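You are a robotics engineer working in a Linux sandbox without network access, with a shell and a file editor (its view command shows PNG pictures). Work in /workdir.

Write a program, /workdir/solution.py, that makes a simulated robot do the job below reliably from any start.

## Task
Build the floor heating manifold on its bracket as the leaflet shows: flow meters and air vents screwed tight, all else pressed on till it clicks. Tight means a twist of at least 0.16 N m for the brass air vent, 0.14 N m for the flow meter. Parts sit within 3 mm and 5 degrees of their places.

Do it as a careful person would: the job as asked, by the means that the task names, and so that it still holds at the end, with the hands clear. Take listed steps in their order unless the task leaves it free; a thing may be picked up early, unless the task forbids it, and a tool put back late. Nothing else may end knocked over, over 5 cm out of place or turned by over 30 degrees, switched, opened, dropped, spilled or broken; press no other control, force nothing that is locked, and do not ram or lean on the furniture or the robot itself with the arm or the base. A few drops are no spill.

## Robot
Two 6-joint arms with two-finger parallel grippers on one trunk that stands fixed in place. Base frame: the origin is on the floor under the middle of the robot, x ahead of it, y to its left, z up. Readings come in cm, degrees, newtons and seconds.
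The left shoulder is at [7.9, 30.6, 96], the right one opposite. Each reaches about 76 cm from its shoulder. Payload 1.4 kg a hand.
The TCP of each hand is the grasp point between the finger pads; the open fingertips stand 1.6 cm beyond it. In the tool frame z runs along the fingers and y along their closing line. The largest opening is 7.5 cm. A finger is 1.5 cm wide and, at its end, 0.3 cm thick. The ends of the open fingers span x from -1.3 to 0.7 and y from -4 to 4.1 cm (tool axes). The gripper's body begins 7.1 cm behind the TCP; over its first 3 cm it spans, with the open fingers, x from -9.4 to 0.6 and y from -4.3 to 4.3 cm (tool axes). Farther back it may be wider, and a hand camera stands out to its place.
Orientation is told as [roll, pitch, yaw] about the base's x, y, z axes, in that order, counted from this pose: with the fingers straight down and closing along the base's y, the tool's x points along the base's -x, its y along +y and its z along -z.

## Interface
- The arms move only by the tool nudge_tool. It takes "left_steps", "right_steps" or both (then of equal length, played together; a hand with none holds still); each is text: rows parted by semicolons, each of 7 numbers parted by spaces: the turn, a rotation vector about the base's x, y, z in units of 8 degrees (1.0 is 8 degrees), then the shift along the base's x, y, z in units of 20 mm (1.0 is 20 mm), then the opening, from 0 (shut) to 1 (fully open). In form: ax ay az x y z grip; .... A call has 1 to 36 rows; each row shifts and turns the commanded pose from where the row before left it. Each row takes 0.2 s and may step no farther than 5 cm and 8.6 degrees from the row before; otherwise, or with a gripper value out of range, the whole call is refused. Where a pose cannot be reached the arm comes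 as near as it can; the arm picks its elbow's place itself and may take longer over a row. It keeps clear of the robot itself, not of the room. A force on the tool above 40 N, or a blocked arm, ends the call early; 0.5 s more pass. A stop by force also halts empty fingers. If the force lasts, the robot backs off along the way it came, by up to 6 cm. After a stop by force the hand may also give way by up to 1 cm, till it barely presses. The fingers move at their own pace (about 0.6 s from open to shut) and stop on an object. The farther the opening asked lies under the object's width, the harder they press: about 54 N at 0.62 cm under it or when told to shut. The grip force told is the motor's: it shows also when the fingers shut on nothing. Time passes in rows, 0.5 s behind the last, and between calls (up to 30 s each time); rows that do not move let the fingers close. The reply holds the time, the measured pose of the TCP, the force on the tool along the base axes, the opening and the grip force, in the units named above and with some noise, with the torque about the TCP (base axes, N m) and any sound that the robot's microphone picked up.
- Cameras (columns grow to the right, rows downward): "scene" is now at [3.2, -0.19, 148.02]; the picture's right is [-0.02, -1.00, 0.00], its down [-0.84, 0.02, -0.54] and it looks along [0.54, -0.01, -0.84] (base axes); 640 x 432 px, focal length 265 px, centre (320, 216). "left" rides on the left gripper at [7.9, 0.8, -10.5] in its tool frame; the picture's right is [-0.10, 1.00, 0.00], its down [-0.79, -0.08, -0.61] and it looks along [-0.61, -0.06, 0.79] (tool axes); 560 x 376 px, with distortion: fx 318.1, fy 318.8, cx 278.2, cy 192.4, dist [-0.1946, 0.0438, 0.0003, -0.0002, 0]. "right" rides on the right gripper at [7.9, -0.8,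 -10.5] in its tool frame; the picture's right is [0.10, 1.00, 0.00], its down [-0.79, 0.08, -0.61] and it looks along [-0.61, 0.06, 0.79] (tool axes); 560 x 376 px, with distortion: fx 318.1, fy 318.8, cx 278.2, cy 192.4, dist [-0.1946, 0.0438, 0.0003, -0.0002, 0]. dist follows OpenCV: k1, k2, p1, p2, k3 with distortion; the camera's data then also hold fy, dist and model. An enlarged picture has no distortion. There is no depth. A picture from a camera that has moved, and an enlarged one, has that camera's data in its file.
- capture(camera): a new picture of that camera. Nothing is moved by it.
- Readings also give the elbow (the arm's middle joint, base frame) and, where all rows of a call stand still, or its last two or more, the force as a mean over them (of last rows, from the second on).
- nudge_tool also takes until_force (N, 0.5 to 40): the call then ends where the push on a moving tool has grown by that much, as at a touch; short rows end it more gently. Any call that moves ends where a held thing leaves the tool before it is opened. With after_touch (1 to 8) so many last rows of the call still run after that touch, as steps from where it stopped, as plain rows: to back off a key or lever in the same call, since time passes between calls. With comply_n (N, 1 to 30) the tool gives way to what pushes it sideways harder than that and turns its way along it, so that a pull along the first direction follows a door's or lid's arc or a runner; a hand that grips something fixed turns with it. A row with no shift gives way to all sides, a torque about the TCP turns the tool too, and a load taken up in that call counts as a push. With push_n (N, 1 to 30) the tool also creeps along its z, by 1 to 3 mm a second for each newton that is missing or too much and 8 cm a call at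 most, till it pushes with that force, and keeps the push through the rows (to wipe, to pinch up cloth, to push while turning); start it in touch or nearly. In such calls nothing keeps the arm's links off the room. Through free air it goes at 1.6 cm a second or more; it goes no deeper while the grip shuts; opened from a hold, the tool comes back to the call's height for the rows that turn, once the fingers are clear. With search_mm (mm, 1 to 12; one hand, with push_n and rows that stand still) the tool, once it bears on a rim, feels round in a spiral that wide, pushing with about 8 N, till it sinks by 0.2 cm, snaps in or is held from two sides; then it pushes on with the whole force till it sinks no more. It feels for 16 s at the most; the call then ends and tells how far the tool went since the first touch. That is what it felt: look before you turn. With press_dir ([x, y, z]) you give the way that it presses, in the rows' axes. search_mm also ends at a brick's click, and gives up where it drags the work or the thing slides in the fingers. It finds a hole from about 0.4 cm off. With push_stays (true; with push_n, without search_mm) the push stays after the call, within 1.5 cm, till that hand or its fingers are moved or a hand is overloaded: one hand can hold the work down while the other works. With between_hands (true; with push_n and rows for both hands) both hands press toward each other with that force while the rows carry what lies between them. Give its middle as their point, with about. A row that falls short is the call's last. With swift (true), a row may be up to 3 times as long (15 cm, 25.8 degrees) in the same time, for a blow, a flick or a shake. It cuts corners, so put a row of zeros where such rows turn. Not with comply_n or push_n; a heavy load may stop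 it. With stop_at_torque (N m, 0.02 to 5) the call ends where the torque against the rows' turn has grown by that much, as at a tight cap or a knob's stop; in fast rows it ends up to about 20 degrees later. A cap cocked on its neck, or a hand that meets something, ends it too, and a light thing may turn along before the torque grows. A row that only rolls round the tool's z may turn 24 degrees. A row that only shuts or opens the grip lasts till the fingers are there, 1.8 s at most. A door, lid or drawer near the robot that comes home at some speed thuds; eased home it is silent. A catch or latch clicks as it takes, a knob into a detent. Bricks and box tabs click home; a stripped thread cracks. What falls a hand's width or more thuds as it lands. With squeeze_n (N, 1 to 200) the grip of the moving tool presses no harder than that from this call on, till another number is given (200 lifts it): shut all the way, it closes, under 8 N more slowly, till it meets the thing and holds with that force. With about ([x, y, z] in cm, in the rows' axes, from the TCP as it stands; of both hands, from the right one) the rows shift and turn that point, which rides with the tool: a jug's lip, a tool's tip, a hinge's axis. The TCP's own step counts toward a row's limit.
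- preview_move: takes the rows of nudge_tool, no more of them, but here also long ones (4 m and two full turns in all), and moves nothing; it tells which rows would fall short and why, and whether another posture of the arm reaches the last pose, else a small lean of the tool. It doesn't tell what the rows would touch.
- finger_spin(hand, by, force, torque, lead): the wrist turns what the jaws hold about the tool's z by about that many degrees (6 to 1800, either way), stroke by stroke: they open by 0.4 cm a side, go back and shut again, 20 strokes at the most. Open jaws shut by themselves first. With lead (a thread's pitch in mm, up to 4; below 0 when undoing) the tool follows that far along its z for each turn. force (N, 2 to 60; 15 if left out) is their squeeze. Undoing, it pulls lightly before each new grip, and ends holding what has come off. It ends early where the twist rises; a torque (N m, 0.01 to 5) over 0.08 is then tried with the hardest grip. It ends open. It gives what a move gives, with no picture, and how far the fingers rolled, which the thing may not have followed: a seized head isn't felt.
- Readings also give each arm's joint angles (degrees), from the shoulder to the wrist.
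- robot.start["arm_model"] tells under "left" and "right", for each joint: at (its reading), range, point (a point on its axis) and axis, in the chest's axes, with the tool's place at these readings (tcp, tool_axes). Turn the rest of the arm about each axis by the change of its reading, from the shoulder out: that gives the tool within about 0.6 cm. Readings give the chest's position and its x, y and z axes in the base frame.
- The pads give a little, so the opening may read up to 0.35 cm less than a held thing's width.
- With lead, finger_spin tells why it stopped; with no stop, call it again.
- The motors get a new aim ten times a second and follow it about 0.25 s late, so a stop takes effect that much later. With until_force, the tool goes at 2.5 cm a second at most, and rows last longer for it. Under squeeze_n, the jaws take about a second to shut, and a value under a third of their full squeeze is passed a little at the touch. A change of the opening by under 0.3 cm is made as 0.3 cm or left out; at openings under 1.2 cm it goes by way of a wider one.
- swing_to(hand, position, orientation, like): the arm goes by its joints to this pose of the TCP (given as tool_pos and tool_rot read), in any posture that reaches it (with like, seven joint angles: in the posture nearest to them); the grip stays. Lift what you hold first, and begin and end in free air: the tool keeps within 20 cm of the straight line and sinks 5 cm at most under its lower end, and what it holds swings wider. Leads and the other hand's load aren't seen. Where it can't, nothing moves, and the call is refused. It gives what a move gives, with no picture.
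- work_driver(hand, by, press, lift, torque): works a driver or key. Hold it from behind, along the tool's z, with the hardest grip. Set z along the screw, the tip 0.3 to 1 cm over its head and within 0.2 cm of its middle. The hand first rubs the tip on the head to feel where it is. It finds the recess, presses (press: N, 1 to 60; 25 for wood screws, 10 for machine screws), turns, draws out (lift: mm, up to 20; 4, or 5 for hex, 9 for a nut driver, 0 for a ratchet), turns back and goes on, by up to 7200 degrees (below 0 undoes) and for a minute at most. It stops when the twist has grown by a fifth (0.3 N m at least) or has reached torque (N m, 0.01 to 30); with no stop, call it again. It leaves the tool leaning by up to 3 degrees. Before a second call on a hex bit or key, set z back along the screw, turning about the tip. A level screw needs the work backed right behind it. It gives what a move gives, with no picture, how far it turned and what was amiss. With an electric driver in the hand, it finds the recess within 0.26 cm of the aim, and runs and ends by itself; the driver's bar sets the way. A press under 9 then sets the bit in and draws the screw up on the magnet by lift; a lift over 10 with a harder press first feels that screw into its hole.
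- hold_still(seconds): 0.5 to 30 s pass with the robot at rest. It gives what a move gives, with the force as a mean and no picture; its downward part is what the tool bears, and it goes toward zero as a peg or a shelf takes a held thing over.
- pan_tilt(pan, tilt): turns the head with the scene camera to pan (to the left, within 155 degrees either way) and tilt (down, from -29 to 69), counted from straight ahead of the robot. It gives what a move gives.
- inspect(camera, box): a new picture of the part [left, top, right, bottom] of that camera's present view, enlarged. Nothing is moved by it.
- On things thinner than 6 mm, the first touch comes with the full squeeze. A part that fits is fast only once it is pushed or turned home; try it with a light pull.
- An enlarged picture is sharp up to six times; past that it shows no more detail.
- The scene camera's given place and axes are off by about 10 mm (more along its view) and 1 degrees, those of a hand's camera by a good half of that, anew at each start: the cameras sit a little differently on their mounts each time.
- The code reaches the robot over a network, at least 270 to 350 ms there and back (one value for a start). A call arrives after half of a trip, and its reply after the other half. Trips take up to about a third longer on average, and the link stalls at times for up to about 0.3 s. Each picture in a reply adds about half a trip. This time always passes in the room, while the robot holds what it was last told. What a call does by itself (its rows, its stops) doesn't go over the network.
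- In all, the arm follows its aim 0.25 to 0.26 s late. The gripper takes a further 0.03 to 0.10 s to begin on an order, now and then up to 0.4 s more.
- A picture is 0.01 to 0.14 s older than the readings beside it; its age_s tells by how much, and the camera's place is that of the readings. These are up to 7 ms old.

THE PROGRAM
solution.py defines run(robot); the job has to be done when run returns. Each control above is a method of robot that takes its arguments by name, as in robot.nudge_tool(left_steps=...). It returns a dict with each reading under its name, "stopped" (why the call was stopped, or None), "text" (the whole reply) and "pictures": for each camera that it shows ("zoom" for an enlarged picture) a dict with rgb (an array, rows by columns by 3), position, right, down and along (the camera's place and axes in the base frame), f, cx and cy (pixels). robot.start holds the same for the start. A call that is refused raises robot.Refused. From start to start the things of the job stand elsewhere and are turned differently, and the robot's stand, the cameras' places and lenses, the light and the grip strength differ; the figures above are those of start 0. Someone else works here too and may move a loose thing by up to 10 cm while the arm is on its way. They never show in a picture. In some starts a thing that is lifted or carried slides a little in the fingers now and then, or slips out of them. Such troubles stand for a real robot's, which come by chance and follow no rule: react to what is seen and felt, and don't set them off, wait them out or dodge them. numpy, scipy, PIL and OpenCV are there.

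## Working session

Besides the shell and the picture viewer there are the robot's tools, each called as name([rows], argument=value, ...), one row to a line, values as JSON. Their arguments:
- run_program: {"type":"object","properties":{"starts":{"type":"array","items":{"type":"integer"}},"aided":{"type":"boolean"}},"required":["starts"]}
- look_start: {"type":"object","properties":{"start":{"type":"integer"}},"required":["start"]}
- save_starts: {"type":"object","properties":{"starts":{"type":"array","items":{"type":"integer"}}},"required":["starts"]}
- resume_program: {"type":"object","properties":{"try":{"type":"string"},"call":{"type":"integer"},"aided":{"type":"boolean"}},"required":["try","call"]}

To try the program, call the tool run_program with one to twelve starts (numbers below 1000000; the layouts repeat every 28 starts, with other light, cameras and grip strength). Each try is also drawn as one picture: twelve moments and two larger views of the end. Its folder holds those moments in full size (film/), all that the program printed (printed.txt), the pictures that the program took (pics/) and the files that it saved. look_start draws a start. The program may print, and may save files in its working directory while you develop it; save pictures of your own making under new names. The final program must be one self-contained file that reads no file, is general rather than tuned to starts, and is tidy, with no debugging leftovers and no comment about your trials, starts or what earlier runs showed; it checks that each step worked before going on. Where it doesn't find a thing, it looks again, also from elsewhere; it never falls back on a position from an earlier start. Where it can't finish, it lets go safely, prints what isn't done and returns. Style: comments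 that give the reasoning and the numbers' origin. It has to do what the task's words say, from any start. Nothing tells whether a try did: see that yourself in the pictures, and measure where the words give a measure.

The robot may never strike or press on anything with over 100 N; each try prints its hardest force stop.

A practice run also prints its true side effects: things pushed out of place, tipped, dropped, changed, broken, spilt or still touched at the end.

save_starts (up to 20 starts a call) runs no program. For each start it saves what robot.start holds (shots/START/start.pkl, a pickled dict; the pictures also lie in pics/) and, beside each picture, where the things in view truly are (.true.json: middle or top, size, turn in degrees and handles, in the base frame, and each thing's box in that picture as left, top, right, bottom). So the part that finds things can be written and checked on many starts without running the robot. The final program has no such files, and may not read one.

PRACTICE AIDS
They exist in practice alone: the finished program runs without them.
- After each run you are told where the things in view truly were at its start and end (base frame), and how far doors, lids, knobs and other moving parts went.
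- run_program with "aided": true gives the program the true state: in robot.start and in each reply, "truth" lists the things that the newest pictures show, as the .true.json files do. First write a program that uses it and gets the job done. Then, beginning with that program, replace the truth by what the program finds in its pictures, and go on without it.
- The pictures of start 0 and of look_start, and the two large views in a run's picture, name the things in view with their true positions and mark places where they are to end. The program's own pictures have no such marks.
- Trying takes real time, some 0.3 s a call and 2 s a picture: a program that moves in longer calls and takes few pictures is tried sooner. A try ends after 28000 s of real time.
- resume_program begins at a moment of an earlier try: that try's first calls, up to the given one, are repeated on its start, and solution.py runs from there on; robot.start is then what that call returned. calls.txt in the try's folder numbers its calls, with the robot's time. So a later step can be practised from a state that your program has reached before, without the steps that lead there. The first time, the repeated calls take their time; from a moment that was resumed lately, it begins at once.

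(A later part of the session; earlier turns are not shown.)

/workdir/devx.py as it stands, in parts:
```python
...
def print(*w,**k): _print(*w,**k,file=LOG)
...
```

```bash
cd /workdir; cat src/70_job.py
```

```text
# ---------------------------------------------------------------- the job

# The parts that the leaflet shows in one picture may be mounted in any order: if one kind cannot be got at, the
# other is done first, which makes room.
STAGES = (('blue bar', 'red bar'), ('flow meter', 'air vent'), ('collar',), ('valve head',), ('red thermometer', 'blue thermometer'))
ROUNDS, TRIES = 3, 3                            # for each stage, and for each step within a round


def steps(bracket):
    """The leaflet's steps in their order, as (part, its place in words, its seat)."""
    blue, red = (bracket @ pose(RAILS[colour]) for colour in ('blue', 'red'))
    ports = list(zip(('left', 'middle', 'right'), PORTS))
    bars = (('red', red), ('blue', blue))
    return ([('blue bar', 'front rail', blue), ('red bar', 'rear rail', red)]
            + [('flow meter', word + ' socket', red @ pose([0, y, BODY + 0.1])) for word, y in ports]
            + [('air vent', word + ' bar', bar @ pose([0, VENT_PORT, BODY + 0.1])) for word, bar in bars]
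            + [('collar', word + ' meter', red @ pose([0, y, BODY + 1.3])) for word, y in ports]
            + [('valve head', word + ' boss', blue @ pose([0, y, BODY + 0.45])) for word, y in ports]
            + [(word + ' thermometer', word + ' bar', bar @ pose([0, POCKET, BODY + 0.1])) for word, bar in bars])


class Job(Fitter):
    """Builds the manifold step by step; a step that goes wrong is tried again from a fresh look at the table."""

    def prepare(self):
        for arm in self.arms.values():
            self.calibrate_mount(arm)
            self.park(arm)
        bracket = self.find_bracket()
        self.steps, self.mishap = steps(bracket), None
        for arm in self.arms.values():
            self.make_way_for(arm)
            self.calibrate(arm, bracket)
        self.survey()

    def bring(self, plan, seat):
        """Takes a part and sets it loosely into this place. Gives the seat, turned the way the part is held: as
        seen and as felt."""
        arm, thing, fitting = plan.arm, plan.thing, FITTINGS[plan.thing.name]
        self.take(plan)
        turned, arm.heard = regripped(seat, plan), ''
        if thing.stands_in(seat) and (thing.pose - seat)[2, 3] < fitting.throat:
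            felt = self.felt(arm, turned)
        else:
            self.lift(arm)
            self.travel(arm, lifted(turned, fitting.clear + 1.2) @ inv(arm.hold))
            if fitting.clear > fitting.rim + 0.2:
                self.align(arm, turned, fitting.clear + 0.5)
            felt = self.enter(arm, turned)
        thing.pose, thing.aloft = lifted(seat, fitting.loose), False
        return turned, felt

    def stopovers(self, name, seat):
        """Free holes in which such a part can stand while it changes hands."""
        kin = [other for other in FITTINGS if FITTINGS[other] == FITTINGS[name] and not SHAPES[name].large()]
        return [place for part, _, place in self.steps if part in kin and place is not seat
                and all(norm(thing.pose[:3, 3] - place[:3, 3]) > 1 for thing in self.things)]

    def relay(self, name, seat, least):
        """Where one arm cannot well reach both a part and its seat, the part is first put within the other's reach."""
        legs = []
        for place in self.stopovers(name, seat):
            first = self.plan(self.named(name), place)
            second = first and self.plan([Thing(name, lifted(place, FITTINGS[name].loose))], seat)
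            if second and min(first.merit, second.merit) > least:
                legs.append((min(first.merit, second.merit), first, place))
        if legs:
            _, first, place = max(legs, key=lambda leg: leg[0])
            self.bring(first, place)
            self.release(first.arm, opening_for(first.grip.width))
        return bool(legs)

    def lays(self, thing, seat):
        """Poses in which the part could be laid down, the most promising first, each with its promise: a bar on its
        rest, another part well within the bare table near the robot, from where it can be brought to its seat."""
        others = [other for other in self.things if other is not thing and not other.shape.slab]
        if thing.shape.large():
            # Upright is best. On its side it is best far from the bracket, with its bosses turned toward the robot.
            lays = [((0.1 + 0.001 * abs(turn) if lean else 1) + 0.005 * x,
                     rest.pose @ flat([x, 0, RIBS + BODY / 2], turn) @ pose(R=rot([0, lean, 0])) @ pose(-BODY / 2 * UP))
                    for rest, lean, x in product(self.named('rest'), FALLEN[thing.name][1], (4, 0, -4)) for turn in {0, lean / 5}]
            return sorted((lay for lay in lays if room(carry(lay[1], thing.shape.hull()), others) > 1.5), key=lambda lay: -lay[0])
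        spots = {np.argmax(np.minimum(self.leeway, 6) - 0.25 * np.linalg.norm(self.bare - [41, y, TABLE], axis=1))
                 for y in range(-36, 37, 12)}
        ways = [(arm, grip, *self.settings(arm, grip, [thing], seat)) for arm in self.arms.values() for grip in GRIPS[thing.name]]
        lays = []
        for spot, lean, heading in product(self.bare[list(spots)], FALLEN[thing.name][1], range(0, 360, 30)):
            T = flat(spot, heading) @ pose(R=rot([0, lean, 0])) @ pose(-thing.shape.middle())
            T = lifted(T, TABLE - carry(T, thing.shape.hull())[:, 2].min())
            if room(carry(T, thing.shape.hull()), self.obstacles(thing)[1:]) > 1.5:
                onward = [np.minimum(comforts(arm, T, grip, 2.5, self.obstacles(thing), tilts, [0])[:, 0], sets.max(1)).max()
                          for arm, grip, tilts, sets in ways if len(tilts)]
                # Short ways count more: the part is carried low and not near the table's edges.
                lays.append(((0.1 + min(max(onward, default=0), 0.5)) * np.exp(-norm(spot - thing.middle()) / 40), T))
        return sorted(lays, key=lambda lay: -lay[0])

    def turning(self, thing, seat):
        """The best way to pick up a fallen part and lay it down anew, as (plan, its new pose); None if there is none."""
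        picks, best, tilts = [], None, np.arange(-180, 180, 5)
        for arm, grip in product(self.arms.values(), FALLEN[thing.name][0]):
            # Across its axis a part can be gripped from all round, from end to end only in one way.
            around = np.arange(-180, 180, 15) if lean_of(grip.frame) < 1 else np.zeros(1, int)
            takes = np.minimum(comforts(arm, thing.pose, grip, 2.5, self.obstacles(), tilts, around), 0.6)
            picks += [(arm, grip, around, tilts[takes.any(1)], takes[takes.any(1)])] if takes.any() else []
        for promise, T in self.lays(thing, seat) if picks else ():
            if best and best[0].merit > 0.5 * promise:
                break
            for arm, grip, around, tilts, takes in picks:
                # A bar keeps its heading in the hand; a turned part is spun so that the closing line is level.
                sides = around if thing.shape.large() else around[around % 180 == 0]
                puts = comforts(arm, T, grip, 2.5, self.obstacles(thing), tilts, sides, looking=False)
                if thing.shape.large():
                    takes = puts = np.minimum(takes, puts)
                both = np.minimum(takes.max(1), puts.max(1)) * promise
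                k = both.argmax()
                if both[k] > (best[0].merit if best else 0):
                    best = Plan(both[k], arm, thing, grip, tilts[k], around[takes[k].argmax()], sides[puts[k].argmax()], None), T
        return best

    def turn_over(self, things, seat):
        """The hand must come at a part in the same way when it takes it and when it sets it. If the part lies so
        that this cannot be, it is laid down in a better way."""
        for thing in things:
            turning = thing.name in FALLEN and self.turning(thing, seat)
            if turning:
                self.take(turning[0])
                self.put(turning[0].arm, regripped(turning[1], turning[0]))
                return True
        return False

    def choose(self, name, seat):
        """The way to bring a part to this seat; one that stands there already comes first."""
        things = [thing for thing in self.named(name) if thing.stands_in(seat)] or self.named(name)
        if not things:
            raise Trouble('no %s is in sight' % name)
        plan = self.plan(things, seat)
        for _ in range(3):
            if plan and (plan.merit > 0.15 or things[0].stands_in(seat)):
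                break
            if not (self.relay(name, seat, plan.merit + 0.1 if plan else -1)
                    or self.turn_over([thing for thing in things if not (plan and thing.level)], seat)):
                break
            plan = self.plan(things, seat)
        if not plan:
            raise Trouble('no hand can bring the %s to its place' % name)
        return plan

    def mount(self, name, seat):
        arm, thing = None, next((thing for thing in self.named(name) if thing.caught and thing.stands_in(seat)), None)
        if not thing:
            plan = self.choose(name, seat)
            arm, thing = plan.arm, plan.thing
            turned, felt = self.bring(plan, seat)
            if name in THREADED:
                self.start_thread(arm, turned, felt, plan.end_azimuth - plan.set_azimuth)
            else:
                self.press(arm, felt)
            self.release(arm, opening_for(plan.grip.width))
        if name in THREADED:
            arm = self.screw(thing, seat, arm)
        thing.pose = seat
        self.inspect(arm, thing)
        thing.fixed = True

    def free_hands(self):
        """Sets back what a hand still holds, unless it stands in its hole, and takes both hands clear."""
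        for arm in self.arms.values():
            with suppress(Trouble):
                if arm.held:
                    arm.hand(0, arm.squeeze)    # this tells if the fingers are empty
                    if arm.held.aloft:
                        self.put(arm, arm.held.pose)
            with suppress(Trouble):
                if arm.opening < 1 or self.clearance(arm, arm.here()) < 1:
                    self.release(arm, opening_for(arm.width()) if arm.opening < 1 else arm.opening)
            with suppress(Trouble):
                self.park(arm)

    def recover(self, name, seat):
        """After a mishap the part may be anywhere, also in its hole or a neighbouring one."""
        self.things = [thing for thing in self.things if thing.name != name or thing.fixed or thing.caught or thing.level]
        for place in [seat] + self.stopovers(name, seat):
            if self.missing(name) and not any(thing.stands_in(place) and thing.name == name for thing in self.things):
                thing = self.occupant(name, place, {0.0, FITTINGS[name].loose, FITTINGS[name].rim})
                self.things += [thing] if thing else []
        self.survey(wanted=name)

    def do_step(self, name, where, seat):
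        """Mounts one part, looking at the table anew after each mishap. Tells whether it is in its place."""
        for _ in range(TRIES):
            try:
                if self.mishap:
                    self.recover(*self.mishap)
                self.mishap = None
                self.mount(name, seat)
                return True
            except Trouble as trouble:
                print('%s, %s: %s' % (name, where, trouble))
                self.mishap = self.mishap or (name, seat)
                self.free_hands()
        return False

    def build(self):
        """Does the stages in their order, up to the first that cannot be finished. Gives the steps that are left."""
        try:
            self.prepare()
        except Trouble as trouble:
            print(trouble)
            self.free_hands()
            return steps(np.eye(4))
        left = self.steps
        for stage in STAGES:
            for name in stage * ROUNDS:
                for step in [step for step in left if step[0] == name]:
                    if not self.do_step(*step):
                        break
                    left = [other for other in left if other is not step]
            if any(step[0] in stage for step in left):
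                break
        self.free_hands()
        return left


def run(robot):
    left = Job(robot).build()
    print('Not done: ' + '; '.join('%s (%s)' % step[:2] for step in left) if left else 'The manifold is built.')
```

```bash
cd /workdir; cat src/40_arm.py; cat t87.py; cat ed.py; cat mk.sh
```

```text
# ---------------------------------------------------------------- moving an arm, and knowing where it truly is

OPENING = 7.5                                   # the gripper's largest opening
STRAIGHT = 14                                   # the elbow's reading when the arm is stretched out
DRAG = np.array([0.08, 0.35, 0.15, 0.6, 0.55, 0.55])    # degrees that friction keeps each joint behind its aim
SAG = np.array([1, 2, 4, 4.5, 3, 4.5])          # the most that a joint lags in free air, beyond that
STIFFNESS = np.array([230, 330, 310, 11.8, 10, 10])     # N m per radian with which each joint seeks its aim
DROOP = np.array([0, -0.012, 0, -0.04, 0, 0])   # degrees that the hand's weight bends a joint, per cm of lever
FLEX = np.array([0, 2, 2, 50, 50, 0]) * 1e-4    # the same for a load, per N cm
# What may differ between the read and the true pose, as standard deviations: the joints' zeros, their droop,
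# the arm's stand, the hand on its wrist, and a rest that holds only near the posture where it was seen.
ERRORS = np.r_[0.7, 0.7, 0.7, 2.0, 2.0, 2.0, 0, 0.01, 0.01, 0.02, 0.02, 0,
               1.2, 1.2, 0.3, 0.4, 0.4, 1.0, 0.05, 0.05, 0.05, 0.2, 0.2, 0.2, 0.07, 0.07, 0.05, 0.15, 0.15, 0.15]


class Trouble(Exception):
    """A step did not go as meant; the text says what was seen."""


class Arm:
    """One arm with its hand and camera. Poses given to and by it are true ones, as far as its pictures have told."""

    def __init__(self, robot, side):
        self.robot, self.side, self.reply = robot, side, robot.start
        self.chain = Chain(robot.start['arm_model'][side], np.array(robot.start['chest position']))
        self.aim = self.goal = self.joints()
        self.limits = self.chain.limits + [1, -1]
        self.limits[2, 0] = STRAIGHT + 1
        self.bias, self.way = np.zeros(6), np.zeros(6)
        self.opening, self.squeeze = min(self.width(), OPENING), 200
        self.first_view = View(robot.start['pictures'][side])
        self.told_mount = inv(self.chain.forward(self.aim)) @ self.first_view.read
        self.mount = camera_mount(side)
        self.held, self.hold = None, None      # the thing in the fingers, and its pose in the tool's frame
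        self.heard = ''                         # the sounds during its moves, since this was last cleared
        self.load = 0.0                         # the weight that hangs on the fingers (N)
        self.snags = []                         # the poses at which something has stopped it
        self.lost = False                       # since a stop, it is not known just where its command is
        self.errors, self.cov, self.seen_at = np.zeros(len(ERRORS)), np.diag(ERRORS ** 2), self.aim

    # ---- readings

    def joints(self):
        """The joint angles, which are read to 0.1 degree, refined by the TCP, which is read to 0.1 mm."""
        q = np.array(self.reply[self.side + '_joint angles'])[self.chain.moving]
        at = self.chain.forward(q)[:3, 3]
        return q + np.degrees(np.linalg.pinv(self.chain.levers(q, at)[:, :3].T)
                              @ (self.reply[self.side + '_tool_pos'] - at))

    def width(self):
        return self.reply[self.side + '_gripper_width']

    def force(self):
        return np.array(self.reply.get(self.side + '_mean force', self.reply[self.side + '_force']))

    def bears(self):
        """Whether the hand rests on something: the joints' friction feigns less upward force than this."""
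        return self.force()[2] > 8

    def listen(self, reply):
        self.heard += ' '.join(line for line in reply['text'].split('\n') if line.startswith('heard'))
        return reply

    def clicked(self):
        return 'snap' in self.heard or 'click' in self.heard

    def here(self):
        return self.pose_at(self.joints())

    # ---- the true pose: a Kalman filter over ERRORS, fed by pictures of things that stand fixed

    def fading(self, q):
        """How much of each error carries over from the last picture's posture to q."""
        return np.r_[np.ones(len(ERRORS) - 6), np.full(6, np.exp(-norm(q - self.seen_at) / 60))]

    def pose_at(self, q, errors=None):
        zeros, droop, stand, wrist, rest = (self.errors * self.fading(q) if errors is None else errors).reshape(5, 6)
        T, points, axes = self.chain.frames(q)
        levers = np.cross(axes, carry(T, [-3, 0, -13]) - points)[:, 2]      # of the hand's centre of mass
        bend = (DROOP + droop) * levers - self.load * FLEX * np.cross(axes, T[:3, 3] - points)[:, 2]
        T = nudged(self.chain.forward(q + zeros + bend), stand, (55, 0, 80))
        return nudged(T @ nudged(np.eye(4), wrist), rest)

    def joints_for(self, T, rounds=3):
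        """The joint readings at which the tool truly is at T, or as near to it as the arm stretches."""
        q = self.chain.inverse(T)
        for _ in range(rounds):
            q = self.chain.inverse(T @ inv(self.pose_at(q)) @ self.chain.forward(q))
        return q

    def outlook(self, q):
        """The errors carried over to q, their covariance, and how the pose depends on them."""
        fading = self.fading(q)
        errors = self.errors * fading
        cov = self.cov * np.outer(fading, fading) + np.diag(ERRORS ** 2 * (1 - fading ** 2))
        T = self.pose_at(q, errors)
        slopes = np.array([gap(self.pose_at(q, errors + step), T) for step in 1e-3 * np.eye(len(errors))]).T / 1e-3
        return errors, cov, slopes

    def doubt(self, q):
        """The standard deviations of the true pose at q."""
        _, cov, slopes = self.outlook(q)
        return np.sqrt(np.diag(slopes @ cov @ slopes.T))

    def learn(self, q, T, noise):
        """Takes in that the tool was seen at T, with this covariance, when the joints read q."""
        errors, cov, slopes = self.outlook(q)
        gain = cov @ slopes.T @ np.linalg.inv(slopes @ cov @ slopes.T + noise)
        self.errors = errors + gain @ gap(T, self.pose_at(q, errors))
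        self.cov, self.seen_at = cov - gain @ slopes @ cov, q

    def look(self, thing=None):
        """A picture of the hand's camera, enlarged round a thing if one is given, and the joint readings at it."""
        if thing:
            seen = carry(inv(self.here() @ self.mount) @ thing.pose, thing.shape.middle())
            box = self.first_view.box_round(seen, 1.5 * (thing.shape.size() + 2))
            picture = self.listen(self.robot.inspect(camera=self.side, box=box))['pictures']['zoom']
        else:
            picture = self.listen(self.robot.capture(camera=self.side))['pictures'][self.side]
        view = View(picture)
        return view, self.chain.inverse(view.read @ inv(self.told_mount))

    # ---- moving

    def send(self, aims, rest=0, **options):
        """Commands these joint angles, a row each, and then so many rows of rest."""
        rows, T = [], self.chain.forward(self.aim)
        for aim in aims:
            step = gap(self.chain.forward(aim), T)
            parts = int(max(norm(step[:3]) / 4.9, norm(step[3:]) / 8.5)) + 1       # a row's limits
            rows += [np.r_[step[3:] / 8, step[:3] / 2] / parts] * parts
            self.aim, T = aim, self.chain.forward(aim)
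        rows = [' '.join('%.5f' % v for v in (*row, self.opening / OPENING)) for row in rows + [np.zeros(6)] * rest]
        for i in range(0, len(rows), 36):
            try:
                self.reply = self.listen(self.robot.nudge_tool(**{self.side + '_steps': ';'.join(rows[i:i + 36])},
                                                               squeeze_n=self.squeeze, **options))
                short = 'out of reach' in self.reply['text']
                stopped, self.lost = self.reply['stopped'] or (aims and short and 'fell short of a row'), self.lost or short
            except self.robot.Refused as refusal:
                stopped = 'refused: %s' % refusal
            if stopped:
                self.goal, self.lost = self.joints(), True
                self.snags += [self.here()] if 'force' in stopped or 'blocked' in stopped else []
                raise Trouble('%s arm %s' % (self.side, stopped))
        if self.held and self.width() < 1:      # the thinnest grip is 1.6 cm wide
            raise Trouble('the %s has left the fingers' % self.held.name)

    def jump(self, q):
        """Commands these joint angles outright, not as a step from the last command."""
        T, like = self.chain.forward(q), np.zeros(len(self.reply[self.side + '_joint angles']))
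        like[self.chain.moving] = q
        angles = Rotation.from_matrix(T[:3, :3] @ FINGERS_DOWN.T).as_euler('xyz', degrees=True)
        with suppress(self.robot.Refused):
            self.reply = self.listen(self.robot.swing_to(
                hand=self.side, position=T[:3, 3].tolist(), orientation=angles.tolist(), like=like.tolist()))
            self.lost = bool(self.reply['stopped'])
        self.aim = self.goal = self.joints() if self.lost else q
        self.bias, self.way = np.zeros(6), np.zeros(6)

    def follow(self, path, push=(0, 0, 0), rest=2, **options):
        """Leads the joints along path, aiming ahead by their drag, and by what makes the tool push (N) at the end."""
        if self.lost:
            # A stop puts the command where the tool was, but that springs on by some degrees before it is read.
            self.jump(self.joints())
        aims = []
        for end in path:
            # Near the stretch the hand strays up to 2 cm from its readings, unless the elbow moves the slower the
            # straighter it is: 8 degrees a row when bent by 45, and 2 when bent by 22.
            bends = np.maximum(np.array([self.goal[2], end[2]]) - STRAIGHT, 10)
            for q in np.linspace(self.goal, end, int(250 * np.ptp(1 / bends)) + 2)[1:]:
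                self.way = np.clip(self.way + (q - self.goal) / 0.04, -1, 1)
                self.goal = q
                aim = q + self.bias + DRAG * self.way + self.strain(q, self.load * UP + push)
                aims.append(np.clip(aim, *self.limits.T))
        self.send(aims, rest, **options)

    def strain(self, q, force):
        """How far beyond q the joints must aim for the fingertips to exert this force (N)."""
        levers = self.chain.levers(q, carry(self.chain.forward(q), [0, 0, 1]))[:, :3] / 100
        return np.degrees(levers @ force / STIFFNESS)

    def paced(self, path_at, pace):
        """Rows along a path given from 0 to 1, with at most pace cm or twice that in degrees, easing in and out."""
        marks = [self.chain.forward(path_at(s)) for s in np.linspace(0, 1, 5)]
        length = sum(max(norm(step[:3]), norm(step[3:]) / 2) for step in map(gap, marks[1:], marks))
        count = int(1.4 * length / pace) + 1
        share = np.arange(1, count + 1) / count
        return [path_at(s) for s in share - 0.4 * np.sin(2 * np.pi * share) / (2 * np.pi)]

    def within_reach(self, T):
        """The joint angles for T. At the end of its reach the hand may nod about its fingertips by a few degrees."""
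        for nod in sorted(np.arange(-6, 6.1, 0.5), key=abs):
            q = self.joints_for(T @ nudged(np.eye(4), np.r_[0, 0, 0, 0, nod, 0], [0, 0, 1]))
            if q[2] > STRAIGHT + 4 and np.all(q > self.limits[:, 0]) and np.all(q < self.limits[:, 1]):
                return q
        raise Trouble('%s arm cannot reach %s' % (self.side, T[:3, 3].round(1)))

    def straight(self, goal, pace=2.0, start=None):
        """Joint angles for rows along the straight line to the goal."""
        start = self.pose_at(self.goal) if start is None else start
        step = gap(goal, start)
        return self.paced(lambda s: self.within_reach(nudged(start, s * step)), pace)

    def toward(self, goal, pace=2.0):
        """The same, but only as far as the arm reaches."""
        start = self.pose_at(self.goal)
        for share in (1, 0.75, 0.5, 0.25):
            with suppress(Trouble):
                return self.straight(nudged(start, share * gap(goal, start)), pace)
        return []

    def swing(self, start, end, pace):
        """Joint angles for rows that turn the wrist's joints evenly. The others lead the TCP on an even spiral round
        the shoulder, which keeps it as far from the robot's body as the ends are."""
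        base = self.chain.points[0]
        first, last = (self.chain.forward(q)[:3, 3] - base for q in (start, end))
        turn = turn_about(UP, first, last) * UP

        def at(share):
            q = start + share * (end - start)
            target = base + rot(share * turn) @ ((1 - share) * first + share * rot(-turn) @ last)
            for _ in range(3):
                tcp = self.chain.forward(q)[:3, 3]
                q[:3] += np.degrees(np.linalg.solve(self.chain.levers(q, tcp)[:3, :3].T, target - tcp))
                q[2] = max(q[2], min(start[2], end[2], STRAIGHT + 15))
            return q

        return self.paced(at, pace)

    def move(self, path, rest=2):
        """Follows a path through free air. About half of what the joints then lack is sag, and is aimed off."""
        self.follow(path, rest=rest)
        if rest:
            q = self.joints()
            self.bias, self.goal = np.clip(self.bias + 0.45 * (self.goal - q), -SAG, SAG), q

    def hand(self, opening, squeeze=200):
        self.opening, self.squeeze = opening, squeeze
        self.send([], rest=1)
import glob,re,sys,collections
for f in sorted(glob.glob(f'runs/{sys.argv[1]}_*/log.txt')):
    out=[]
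    for sec in open(f).read().split('=== STEP')[1:]:
        t=re.findall(r'turned ([-\d.]+) (True|False)',sec)
        if t:
            tot=sum(float(a) for a,b in t[:-1]);out.append('%4.0f %s'%(tot,''.join('S' if b=='True' else '.' for a,b in t).lstrip('.')))
    print(f[5:18],' | '.join(out))
def sub(path, old, new):
    path='/workdir/src/'+path;s=open(path).read(); assert s.count(old)==1,(path,old,s.count(old)); open(path,'w').write(s.replace(old,new))
def between(path, a, b, new):
    path='/workdir/src/'+path;s=open(path).read(); i=s.index(a); j=s.index(b,i+1) if b else len(s); open(path,'w').write(s[:i]+new+s[j:])
#!/bin/bash
cd /workdir; cat src/[0-8]*.py devx.py exp.py > solution.py; python -m py_compile solution.py
```

```bash
cd /workdir; cat src/50_cell.py src/55_survey.py
```

```text
# ---------------------------------------------------------------- the robot at its table

TABLE_TOP, TRUNK = Thing('table', flat([55, 0, TABLE])), Thing('trunk', pose())
PARKED = {'left': pose([28, 44, 100], attitude(30, 10)), 'right': pose([25, -48, 100], attitude(-40, 10))}


class Cell:
    """The arms and the known things: what the hands' cameras tell of them, and moves that keep clear."""

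    def __init__(self, robot):
        self.robot, self.things = robot, []
        self.arms = {side: Arm(robot, side) for side in ('left', 'right')}

    def note(self, *words):
        pass

    def named(self, name, fixed=False):
        return [thing for thing in self.things if thing.name == name and thing.fixed == fixed]

    def obstacles(self, *but):
        return [TABLE_TOP, TRUNK] + [thing for thing in self.things if thing not in but]

    # ---- the hands' cameras

    def covers(self, arm, T, but, width=None):
        """All that may hide a thing from the camera of a hand at T."""
        to_camera = inv(T @ arm.mount)
        covers = [(finger_shape(width or arm.width()), inv(arm.mount), 0.1)]
        if arm.held and arm.held is not but:
            covers.append((arm.held.shape, inv(arm.mount) @ arm.hold, 0.1))
        return covers + [(thing.shape, to_camera @ thing.pose, 0.0 if thing.fixed or thing.shape.slab else 0.1)
                         for thing in self.things if thing not in (but, arm.held)]

    def see_hand(self, arm, view, q, give=0.0):
        """The hand's true pose by the fixed things in its picture, and its covariance; None if they don't show.
        give is how far (cm) contact may have bent the arm."""
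        def fit_from(T, sigma):
            fit = Fit([Sight(view, thing.shape, lambda x, P=thing.pose: inv(nudged(T, x) @ arm.mount) @ P,
                             lambda x, thing=thing: self.covers(arm, nudged(T, x), thing))
                       for thing in self.things if thing.fixed and thing is not arm.held], sigma)
            return fit, nudged(T, fit.x)

        sigma = np.hypot(1.5 * arm.doubt(q), give * np.array([1, 1, 1, 3, 3, 3]))
        (fit, T), unsure = fit_from(arm.pose_at(q), sigma), sigma[:3].max() > 1
        # Over a wide doubt the search is coarse and may settle on wrong edges: it starts anew all round its best fit.
        for step in 2 * [np.zeros(6), *np.diag(sigma), *np.diag(-sigma)] if unsure else ():
            fit, T = max((fit, T), fit_from(nudged(T, step), 0.7 * sigma), key=lambda found: found[0].support)
        self.note('  hand', fit.support, fit.count, gap(T, arm.pose_at(q)), 'UNSURE' if unsure else '')
        # In plain view a true fit finds over two thirds of the edges, and a false one about half.
        return (T, fit.cov) if fit.support > (0.62 if unsure else 0.38) and fit.count > 60 else None

    def locate_hand(self, arm, view, q):
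        """Learns the pose of a hand in free air. Tells whether the picture showed it."""
        seen = self.see_hand(arm, view, q)
        if seen:
            arm.learn(q, seen[0], 4 * seen[1] + np.diag([0.02, 0.02, 0.02, 0.05, 0.05, 0.05]) ** 2)
        return bool(seen)

    def fit_thing(self, arm, view, q, thing, P, play):
        """Fits a loose thing, up to play off pose P, together with the hand. Gives the fit and the thing's pose."""
        T, middle, free = arm.pose_at(q), thing.shape.middle(P), 0.01 if thing.level else min(play, 0.5)
        fit = Fit([Sight(view, thing.shape, lambda x: inv(nudged(T, x[:6]) @ arm.mount) @ nudged(P, x[6:], middle),
                         self.covers(arm, T, thing))],
                  np.r_[1.5 * arm.doubt(q), play, play, free, 10 * free, 10 * free, 3 * play if thing.shape.large() else 10 * free])
        return fit, nudged(P, fit.x[6:], middle)

    def locate_thing(self, arm, view, q, thing, play):
        """Learns where a loose thing is. It should be within play of its noted place, but may have been moved, and
        then some of its edges still fit there: so it is always sought farther off too. If its height is known, that
        tells the hand's."""
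        if not thing.level:
            self.locate_hand(arm, view, q)
        if room(thing.pose[None, :3, 3], [other for other in self.things if other.fixed]) < -0.1:
            play /= 4                           # it stands in a hole
        fit, fitted = self.fit_thing(arm, view, q, thing, thing.pose, play)
        others = [other for other in self.things if other is not thing and other.name in GRIPS]
        for wider in (3 * play, 7 * play):
            rival, P = self.fit_thing(arm, view, q, thing, self.fit_thing(arm, view, q, thing, thing.pose, wider)[1], play)
            # Its neighbours look just like it, and a few edges fit anywhere.
            if (rival.support > fit.support + 0.03 and rival.count > 0.6 * fit.count
                    and all(norm(other.middle() - thing.shape.middle(P)) > 2 for other in others)):
                fit, fitted = rival, P
        self.note('  thing', thing.name, fit.support, fit.count, gap(fitted, thing.pose))
        if fit.support < 0.45 or fit.count < 20:
            raise Trouble('the %s is not where it was' % thing.name)
        T = nudged(arm.pose_at(q), fit.x[:6])
        if thing.level:
            arm.learn(q, T, 4 * fit.cov[:6, :6] + np.diag([0.05, 0.05, 0.03, 0.2, 0.2, 0.2]) ** 2)
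        seen = arm.pose_at(q) @ inv(T) @ fitted
        thing.pose = pose(seen[:3, 3], fitted[:3, :3]) if thing.level else seen

    def check_hold(self, arm, view, q):
        """The fingers hide a part's flanks, which tell its distance and its lean. So its pose in them is measured anew
        only where that fits plainly better, and the more so if it seems to have pivoted."""
        hold = arm.hold
        sights = [Sight(view, arm.held.shape, lambda x: inv(arm.mount) @ nudged(hold, x, TOE),
                        self.covers(arm, arm.pose_at(q), arm.held))]
        stays = Fit(sights, [0.02, 0.02, 0.02, 0.2, 0.2, 0.2], search=False)
        fits = [(0.06, Fit(sights, [0.2, 0.05, 0.2, 1, 0.3, 1])), (0.15, Fit(sights, [0.2, 0.05, 0.2, 1, 3, 1]))]
        if max(fit.support for _, fit in fits) < 0.55:
            fits.append((0.2, Fit(sights, [0.5, 0.05, 0.5, 2, 10, 2])))
        handicap, slid = max(fits, key=lambda pair: pair[1].support - pair[0])
        moved = slid.support > max(stays.support + handicap, 0.45)
        self.note('  held', stays.support, slid.support, 'SLID' if moved else '', slid.x)
        arm.hold = nudged(hold, slid.x if moved else stays.x * [0, 1, 0, 1, 0, 1], TOE)

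    def calibrate_mount(self, arm):
        """The fingers show where the camera truly sits on the hand."""
        fit = Fit([Sight(arm.first_view, finger_shape(arm.width()), lambda x: nudged(inv(arm.mount), x))], [0.5] * 3 + [0.6] * 3)
        arm.mount = inv(nudged(inv(arm.mount), fit.x))
        self.note('mount', fit.support, fit.x)

    def calibrate(self, arm, bracket):
        """Three looks at the bracket in differing postures tell most of the arm's errors."""
        side = 1 if arm.side == 'left' else -1
        views = (-8, 10, 17, 30, 35), (-3, 9, 16, 65, 52), (2, 2, 17, 5, 55)
        good = 0
        for x, y, z, azimuth, tilt in 3 * views:
            self.travel(arm, bracket @ pose([x, side * y, z], attitude(-side * azimuth, tilt)))
            good += self.locate_hand(arm, *arm.look())
            if good == len(views):
                return
        raise Trouble('the %s hand\'s camera does not find the bracket' % arm.side)

    # ---- moves that keep clear

    def clearance(self, arm, T, but=None, width=None):
        """How far the hand at T and what it holds stay from everything else."""
        points = list(hand_points(arm, width or (arm.width() if arm.held else arm.opening)))
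        if arm.held:
            points.append(carry(arm.hold, arm.held.shape.hull()))
        things = self.obstacles(arm.held, but)
        return min(room(carry(T, np.vstack(points)), things), wrist_room(arm, T, things))

    def standoff(self, arm, T, but=None):
        """A pose some 5 cm from T with a clear way to it: back along the fingers, or as much steeper as is needed."""
        def free(share):
            way = share * UP - (1 - share) * T[:3, 2]
            poses = [pose(length * unit(way)) @ T for length in (2.5, 4, 5.5)]
            return min(ease(arm, poses[-1]) / 2, 1.2, *(self.clearance(arm, P, but) for P in poses)), poses[-1]

        return max(map(free, (0, 0.25, 0.5, 0.75)), key=lambda option: option[0])[1]

    def raised(self, arm, T, height):
        """T at this height at least, drawn back toward the shoulder as far as reach demands."""
        back = unit(np.r_[arm.chain.points[0, :2] - T[:2, 3], 0])
        for pull in range(12):
            higher = pose(pull * back + max(height - T[2, 3], 0) * UP) @ T
            if ease(arm, higher) > 3:
                return higher
        return T

    def route(self, arm, goal):
        """Joint angles for rows to the goal that rise on the way as far as is needed to pass 2 cm clear of everything."""
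        start, end = arm.pose_at(arm.goal), arm.within_reach(goal)
        margin = min(2.0, self.clearance(arm, start) - 0.1, self.clearance(arm, goal) - 0.1)
        for height in min(start[2, 3], goal[2, 3]) + np.array([0, 1.5, 3, 4.5, 6, 8, 10, 13, 16, 20]):
            stops = [arm.goal] + [arm.within_reach(self.raised(arm, T, height)) for T in (start, goal) if T[2, 3] < height] + [end]
            legs = list(zip(stops, stops[1:]))
            if all(self.clearance(arm, arm.pose_at(q)) > margin for a, b in legs for q in arm.swing(a, b, 1.5)):
                break
        return [q for a, b in legs for q in arm.swing(a, b, 2.5 if arm.held else 4.0)]

    def travel(self, arm, goal, rest=3):
        arm.move(self.route(arm, goal), rest)

    def park(self, arm):
        try:
            if norm(gap(arm.pose_at(arm.goal), PARKED[arm.side])[:3]) > 5:
                self.travel(arm, PARKED[arm.side], rest=0)
        except Trouble:
            # If its own body is in the way, the robot can find a way round; but that heeds nothing on the table.
            if arm.held or room(arm.here()[None, :3, 3], [TABLE_TOP] + self.things, 12) < 12:
                raise
            arm.jump(arm.within_reach(PARKED[arm.side]))

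    def make_way_for(self, arm):
        for other in self.arms.values():
            if other is not arm:
                self.park(other)


# ---------------------------------------------------------------- finding what is on the table

# For each kind of thing, their number, and how high its origin stands above the table as delivered: on the bars'
# rest, or sunk in the drilled block. The plainest to see come first.
KIT = {'blue bar': (1, RIBS), 'red bar': (1, RIBS), 'block': (1, 0), 'blue thermometer': (1, 0.2), 'red thermometer': (1, 0.2),
       'valve head': (3, 0), 'air vent': (2, 1.4), 'collar': (3, 0), 'flow meter': (3, 1.4)}
SURE, LIKELY, FAINT = 0.5, 0.38, 0.2            # merits: things in plain view have 0.5 to 0.9, chance fits up to 0.45
ZONES = ((52, 24, TABLE), (52, -5, TABLE), (52, -34, TABLE))    # the middles of three pictures that cover the table


class Surveyor(Cell):
    """Finds things with the head's camera, and makes sure of the doubtful ones with a hand's."""

    def head_shot(self, point, width):
        """An enlarged picture round a point, about so many cm wide there."""
        box = self.scene.box_round(carry(inv(self.head), point), width)
        return Shot(View(self.robot.inspect(camera='scene', box=box)['pictures']['zoom']), self.head, self.cast)

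    def find_bracket(self):
        """The bracket on the level table is the datum: the head camera's pose is corrected to agree with it."""
        shape = SHAPES['bracket']
        rests = [centred(shape, rot([0, 0, yaw]), (TABLE + shape.heart()[2]) * UP) for yaw in range(-40, 41, 4)]
        for pan, y in ((-5, 0), (-5, 25), (-5, -25), (15, 30), (-25, -30)):
            self.robot.pan_tilt(pan=pan, tilt=55)
            self.scene = View(self.robot.capture(camera='scene')['pictures']['scene'])
            self.head, self.cast = self.scene.read, self.scene.rgb.reshape(-1, 3).mean(0)      # a room is grey on the whole
            shot = self.head_shot([55, y, TABLE], 62)
            found = shot.best(shape, shot.sweep(shape, rests), 3, [0.6, 0.6, 0.6, 0.5, 0.5, 3])
            self.note('bracket', [f[0] for f in found])
            if found and found[0][0] > LIKELY:
                break
        else:
            raise Trouble('the bracket is not in sight')
        _, seen = self.head_shot(shape.middle(found[0][1]), 40).judge(shape, found[0][1], [1, 1, 1, 0.7, 0.7, 1])
        bracket = Thing('bracket', flat([*seen[:2, 3], TABLE], yaw_of(seen)))
        bracket.fixed = True
        self.head = bracket.pose @ inv(seen) @ self.head
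        self.things, self.first_shots = [bracket], None
        return bracket.pose

    def occupant(self, name, seat, heights):
        """The part that stands in this seat at one of these heights, or None."""
        shape = SHAPES[name]
        shot = self.head_shot(shape.middle(seat), 44 if shape.large() else 22)
        shot.explain([thing for thing in self.things if thing.fixed], masked=False)
        merit, T = max((shot.judge(shape, lifted(seat, height), [0.15, 0.15, 0.3, 3, 3, 1]) for height in heights),
                       key=lambda found: found[0])
        self.note('occupant', name, merit, gap(T, seat))
        return Thing(name, T) if merit > LIKELY else None

    def missing(self, name):
        return KIT[name][0] - sum(thing.name == name for thing in self.things)

    def candidates(self, shots, name, rests, sigma):
        """Where things of this kind may be that are not known yet, as (merit, name, pose, shot), the best first."""
        shape, count = SHAPES[name], 2 * self.missing(name) + 4
        found = [(merit, name, T, shot) for shot in shots
                 for merit, T in shot.explain(self.things).best(shape, shot.sweep(shape, rests), count, sigma)]
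        return sorted(found, key=lambda candidate: -candidate[0])

    def vacant(self, thing):
        """Whether no known thing is where this one seems to be. Parts may stand in the slabs or seem to."""
        others = [other for other in self.things if thing.shape.slab or not other.shape.slab]
        points = carry(thing.pose, thing.shape.hull() / 2) if thing.shape.slab else thing.middle()[None]
        return room(points, others) > 0.3

    def find_upright(self, shots, name, level):
        """Adds the things of a kind that plainly stand as they were delivered."""
        shape = SHAPES[name]
        yaws = range(-45, 46, 3) if shape.slab else range(30, 151, 3) if shape.large() else [0]
        rests = [centred(shape, rot([0, 0, yaw]), (TABLE + KIT[name][1] + shape.heart()[2]) * UP) for yaw in yaws]
        for merit, _, T, _ in self.candidates(shots, name, rests, [0.3, 0.3, 0.05, 0.3, 0.3, 2]):
            thing = Thing(name, flat([*T[:2, 3], TABLE + KIT[name][1]], yaw_of(T)), level)
            if merit > (SURE if shape.large() else LIKELY) and self.missing(name) and self.vacant(thing):
                self.things.append(thing)
                self.note('found', name, merit, T[:2, 3], yaw_of(T))

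    def go_to_see(self, thing):
        """Takes a hand to where its camera sees the most of a thing. Gives that arm, or None if there is no such place."""
        views = []
        for arm, turn, tilt, distance in product(self.arms.values(), range(-50, 51, 25), (5, 20, 35), (10, 14, 19)):
            ahead = thing.middle() - arm.chain.points[0]
            R = attitude(np.degrees(np.arctan2(ahead[1], ahead[0])) + turn, tilt)
            T = pose(thing.middle() - distance * R @ arm.mount[:3, 2], R)
            if ease(arm, T) > 5 and self.clearance(arm, T, width=OPENING) > 2.5:
                covers = self.covers(arm, T, thing, OPENING)
                seen = Trace(arm.first_view, thing.shape, inv(T @ arm.mount) @ thing.pose, covers).votes.sum()
                views.append((seen * (1 - 0.002 * abs(turn)), arm, T))
        _, arm, T = max(views, key=lambda view: view[0], default=(0, None, None))
        if arm:
            self.make_way_for(arm)
            arm.opening = OPENING
            self.travel(arm, T)
        return arm

    def hand_shot(self, thing):
        """A shot of a thing from close by, with the camera's colours matched to the head's on the bare table."""
        arm = self.go_to_see(thing)
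        if arm is None:
            return None
        view, q = arm.look()
        self.locate_hand(arm, view, q)
        camera = arm.pose_at(q) @ arm.mount
        shot = Shot(view, camera, self.cast, [Thing('fingers', arm.pose_at(q), shape=finger_shape(arm.width()))])
        table = shot.explain(self.things).colour_at(self.bare)
        if table is not None:
            shot.colours = colour_maps(view, self.cast * table / self.green)
        return shot

    def examine(self, far, name, T):
        """One picture tells neither how far off a part is nor which way it points: a hand's adds that, or refutes it."""
        shape = SHAPES[name]
        near = self.hand_shot(Thing(name, T))
        if near is None:
            return
        heart, ticks = carry(T, shape.heart()), np.arange(-3, 4) * 0.3
        sideways = lattice(ticks, ticks)
        along = np.arange(-4, 4.1, 0.35)[:, None] * unit(heart - far.camera[:3, 3])
        along = (lattice(ticks[1:-1], ticks[1:-1])[:, None] + along).reshape(-1, 3)
        guesses = []
        for R in attitudes(shape):
            for first, P in far.guesses(shape, [centred(shape, R, heart)], sideways):
                guesses += [(first * second, Q) for second, Q in near.guesses(shape, [P], along)]
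        found = [(merit * far.judge(shape, P, [0.3, 0.3, 0, 1, 1, 1])[0], merit, P)
                 for merit, P in near.best(shape, guesses, 8, [0.3, 0.3, 0.6, 6, 6, 6], alike=6)]
        both, merit, T = max(found, key=lambda fit: fit[0], default=(0, 0, T))
        self.note('examined', name, both, merit, shape.middle(T), lean_of(T), [(round(f[0], 2), round(lean_of(f[2]))) for f in found])
        thing = Thing(name, T if shape.large() else spun(T))
        # The leaflet's drawings fit about half as well as a part in each picture, and a quarter as well in both.
        if merit > LIKELY - 0.05 and (both > 0.17 or merit > SURE + 0.05) and self.vacant(thing):
            # It must rest on something: what is left of a gap or an overlap is the cameras' error.
            over = room(carry(T, shape.hull()), [other for other in self.obstacles() if other.shape.slab])
            thing.pose = lifted(thing.pose, -over * (abs(over) < 0.6))
            self.things.append(thing)

    def search(self, shots):
        """Looks for the missing parts in these shots, however they lie, and examines the likeliest places."""
        found, tried = [], []
        for name in filter(self.missing, KIT):
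            shape = SHAPES[name]
            rests = [centred(shape, R, (TABLE + (5 if shape.large() else 2.5)) * UP) for R in attitudes(shape)]
            found += [] if shape.slab else self.candidates(shots, name, rests, [0.3, 0.3, 0.3, 6, 6, 6])
        for _, name, T, shot in sorted(found, key=lambda candidate: -candidate[0]):
            places = [place for kind, place in tried if kind == name]
            if self.missing(name) and len(places) < 3 + self.missing(name) and all(
                    norm(SHAPES[name].middle(T) - place) > 2.5 for place in places):
                merit, T = shot.explain(self.things).judge(SHAPES[name], T, [0.1, 0.1, 0, 1, 1, 1])
                self.note('candidate', name, merit, SHAPES[name].middle(T), lean_of(T))
                if merit > SURE and SHAPES[name].large():       # its length tells how far off it is
                    self.things.append(Thing(name, T))
                elif merit > FAINT:
                    tried.append((name, SHAPES[name].middle(T)))
                    self.examine(shot, name, T)

    def survey(self, wanted=None):
        """Drops the loose things that are no longer seen where they were, and finds all that are missing. If that
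        leaves no part of the wanted kind, the hands look over the table too."""
        for arm in self.arms.values():
            self.park(arm)
        shots, first = [self.head_shot(zone, 58) for zone in ZONES], self.first_shots is None
        for thing in [thing for thing in self.things if thing.name in KIT and not (thing.fixed or thing.caught)]:
            shot = max(shots, key=lambda shot: shot.margin(thing.middle()))
            shot.explain([other for other in self.things if other is not thing], masked=False)
            merit, T = shot.judge(thing.shape, thing.pose, [0.25, 0.25, 0, 1, 1, 1])
            if merit < (SURE if thing.shape.large() else LIKELY):
                self.things.remove(thing)
                self.note('gone', thing.name, merit, thing.pose[:2, 3])
            elif thing.level:
                thing.pose = flat([*T[:2, 3], thing.pose[2, 3]], yaw_of(T))
        for name in filter(self.missing, KIT):
            if first or SHAPES[name].large():
                self.find_upright(shots, name, level=first or SHAPES[name].slab)
        bars = self.named('blue bar') + self.named('red bar')
        if first and len(bars) == 2:            # their rest lies under them, for the most part hidden
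            self.things.append(Thing('rest', flat([*(bars[0].pose + bars[1].pose)[:2, 3] / 2, TABLE], yaw_of(bars[0].pose))))
        spots = lattice(*map(np.arange, *REACH)) + TABLE * UP
        bare = np.max([shot.explain(self.things).bare(spots) for shot in shots], axis=0) > 0.5
        self.bare, self.leeway = spots[bare], cKDTree(spots[~bare]).query(spots[bare])[0]
        self.green = shots[1].colour_at(self.bare)
        for shot, earlier in zip(shots, self.first_shots or ()):
            shot.discount(earlier)
        self.search(shots)
        self.first_shots = self.first_shots or [shot.explain(self.things) for shot in shots]
        for zone in ZONES:
            if wanted and not self.named(wanted):
                self.search(list(filter(None, [self.hand_shot(Thing(wanted, pose(zone) @ pose([5, 0, 3])))])))
```

```bash
cd /workdir; python t87.py 058; grep -h -A0 "turned" runs/058_*/log.txt | grep True | awk '{print int($3)}' | sort -n | uniq -c | head -50; head -5 runs/058_*/log.txt | head -12; grep -m3 turned runs/058_*/log.txt | head -5
```

```text
058_start100/ 1009 S.........SS. | 1017 SS. | 1025 S...SS. | 1086 SS. | 1068 SS.
058_start101/ 1034 S....S...S.SS. | 1043 SS..SSS.S..SS.SS. | 1031 SS. | 1022 SS. | 1009 SS.
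058_start112/ 1039 SS. | 1017 SS. | 1022 SS. | 1045 SS. | 1013 SS.
058_start113/ 1031 SS. | 1026 SS. | 1024 SS. | 1043 SS. | 1000 SS.
058_start114/ 1025 SS...SS. | 1019 S............SS. | 1013 S.SS....SS. | 1071 SS. |  996 SS.
058_start115/ 1013 SS. | 1006 SS. | 1051 SS. | 1009 SS. | 1029 SS.
058_start116/ 1046 SS. | 1022 SS. | 1004 S...SS..SS.SS. | 1020 SS. | 1024 SS.
058_start117/ 1027 SS. | 1028 SS. | 1013 SS. | 1053 SS. | 1021 SS.
058_start118/ 1038 SS. | 1027 SS. | 1020 S...SS. | 1056 SS. | 1017 SS.
058_start119/ 1007 SS. | 1018 S.....SS. | 1021 SS. | 1048 SS. | 1001 SS.
058_start120/ 1026 SS. | 1017 SS. | 1050 SS. | 1042 SS. | 1043 SS.
058_start121/ 1059 SS. | 1036 SS. | 1014 SS. | 1030 SS. | 1032 SS.
    146 0
==> runs/058_start100/log.txt <==
[0 0] mount 0.93 [ 0.23  0.24 -0.12 -0.02 -0.26  0.57]
[1 4] mount 0.92 [-0.38 -0.14 -0.11 -0.   -0.15  0.36]
[4 5] bracket [np.float64(0.8782443643468949), np.float64(0.2059097467962216), np.float64(0.17787320663074171)]
[7 13]   hand 0.73 998 [ 1.46  0.13  0.5   5.13 -3.52 -3.58] UNSURE
[9 19]   hand 0.71 850 [ 0.03  0.02  0.06 -0.02 -0.34  0.  ] 

==> runs/058_start101/log.txt <==
[0 0] mount 0.9 [ 0.11 -0.44 -0.16  0.13  0.01 -0.05]
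[0 0] mount 0.92 [-0.29  0.37  0.7  -0.1  -0.08 -0.05]
[4 4] bracket [np.float64(0.8804952190250371), np.float64(0.20431095123533702), np.float64(0.18153260174833663)]
[7 11]   hand 0.76 874 [-1.24  1.21  0.26 -0.03  0.23  0.47] UNSURE
runs/058_start100/log.txt:[127 300]   turned 50.5 True [0.02, 0.05, -0.22] 2.52
runs/058_start100/log.txt:[133 313]   turned 97.12 False [-0.03, 0.2, 0.06] 2.5
runs/058_start100/log.txt:[138 325]   turned 97.54 False [-0.04, 0.13, 0.03] 2.5
runs/058_start101/log.txt:[114 280]   turned 72.08 True [0.08, 0.05, -0.11] 2.52
runs/058_start101/log.txt:[120 292]   turned 96.85 False [0.01, 0.07, 0.04] 2.48
```

```bash
cd /workdir; cat > t88.py <<'E'
import glob,re,sys
real1=[];real2=[];false=[]
for r in sys.argv[1:]:
  for f in sorted(glob.glob(f'runs/{r}_*/log.txt')):
    for sec in open(f).read().split('=== STEP')[1:]:
        t=[(float(a),b=='True') for a,b in re.findall(r'turned ([-\d.]+) (True|False)',sec)]
        if len(t)>6 and t[-2][1] and t[-3][1]:
            real1.append(t[-3][0]);real2.append(t[-2][0])
            false+=[a for a,b in t[:-3] if b]
            if t[-2][0]>8: print(f,[(round(a),int(b)) for a,b in t])
print('first',sorted(round(a) for a in real1))
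print('second',sorted(round(a) for a in real2))
print('false',sorted(round(a) for a in false))
E
python t88.py 058 057 056 055 054 | cut -c1-1500
```

```text
runs/058_start113/log.txt [(82, 0), (83, 0), (82, 0), (82, 0), (82, 0), (82, 0), (82, 0), (82, 0), (83, 0), (82, 0), (83, 0), (83, 0), (7, 1), (38, 1), (34, 0)]
runs/058_start119/log.txt [(89, 0), (90, 0), (90, 0), (90, 0), (89, 0), (89, 0), (15, 1), (89, 0), (89, 0), (89, 0), (90, 0), (89, 0), (10, 1), (9, 1), (33, 0)]
runs/057_start95/log.txt [(105, 0), (105, 0), (105, 0), (105, 0), (17, 1), (105, 0), (105, 0), (105, 0), (105, 0), (105, 0), (25, 1), (27, 1), (33, 0)]
runs/057_start96/log.txt [(120, 0), (120, 0), (120, 0), (120, 0), (120, 0), (120, 0), (120, 0), (120, 0), (98, 1), (9, 1), (34, 0)]
first [2, 3, 4, 4, 7, 8, 10, 12, 14, 18, 20, 20, 20, 21, 21, 22, 22, 22, 23, 23, 23, 23, 23, 25, 25, 25, 26, 28, 28, 29, 29, 29, 30, 31, 31, 31, 32, 32, 32, 33, 34, 34, 35, 36, 37, 37, 38, 38, 39, 39, 39, 42, 43, 44, 44, 44, 45, 46, 46, 47, 48, 48, 50, 51, 51, 51, 51, 52, 52, 53, 53, 53, 54, 55, 56, 57, 57, 58, 58, 60, 60, 61, 63, 63, 64, 64, 64, 66, 66, 67, 67, 68, 68, 68, 69, 71, 72, 72, 73, 74, 75, 75, 77, 77, 77, 77, 78, 78, 80, 80, 81, 82, 84, 89, 91, 91, 91, 91, 92, 95, 95, 97, 97, 98, 98, 102, 102, 103, 104, 106]
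second [1, 1, 1, 1, 2, 2, 2, 2, 2, 2, 2, 2, 2, 2, 2, 2, 2, 2, 2, 2, 2, 2, 2, 2, 2, 2, 2, 2, 2, 2, 2, 2, 2, 2, 2, 2, 2, 2, 2, 2, 2, 2, 2, 2, 2, 2, 2, 2, 2, 2, 2, 2, 2, 2, 2, 2, 2, 2, 3, 3, 3, 3, 3, 3, 3, 3, 3, 3, 3, 3, 3, 3, 3, 3, 3, 3, 3, 3, 3, 3, 3, 3, 3, 3, 3, 3, 3, 3, 3, 3, 3, 3, 3, 3, 3, 3, 3, 3, 3, 3, 3, 3, 3, 3, 3, 3, 3, 3, 4, 4, 4, 4, 4, 4, 4, 4, 4, 4, 4, 5, 5, 5, 5, 6, 6, 7, 9, 9, 27, 38]
false [2, 2, 2, 2, 2, 3, 3, 4, 4, 4, 6, 7, 9, 9, 9, 9, 10, 10, 10, 10, 10, 10, 11, 11, 12, 12, 15, 15, 16, 17, 17, 18, 19, 19, 19, 20, 21, 22, 22, 23, 26, 28, 32, 33, 33, 43, 47, 50, 50, 51, 51, 58, 70, 71, 72, 72, 77, 87, 90, 94]
```

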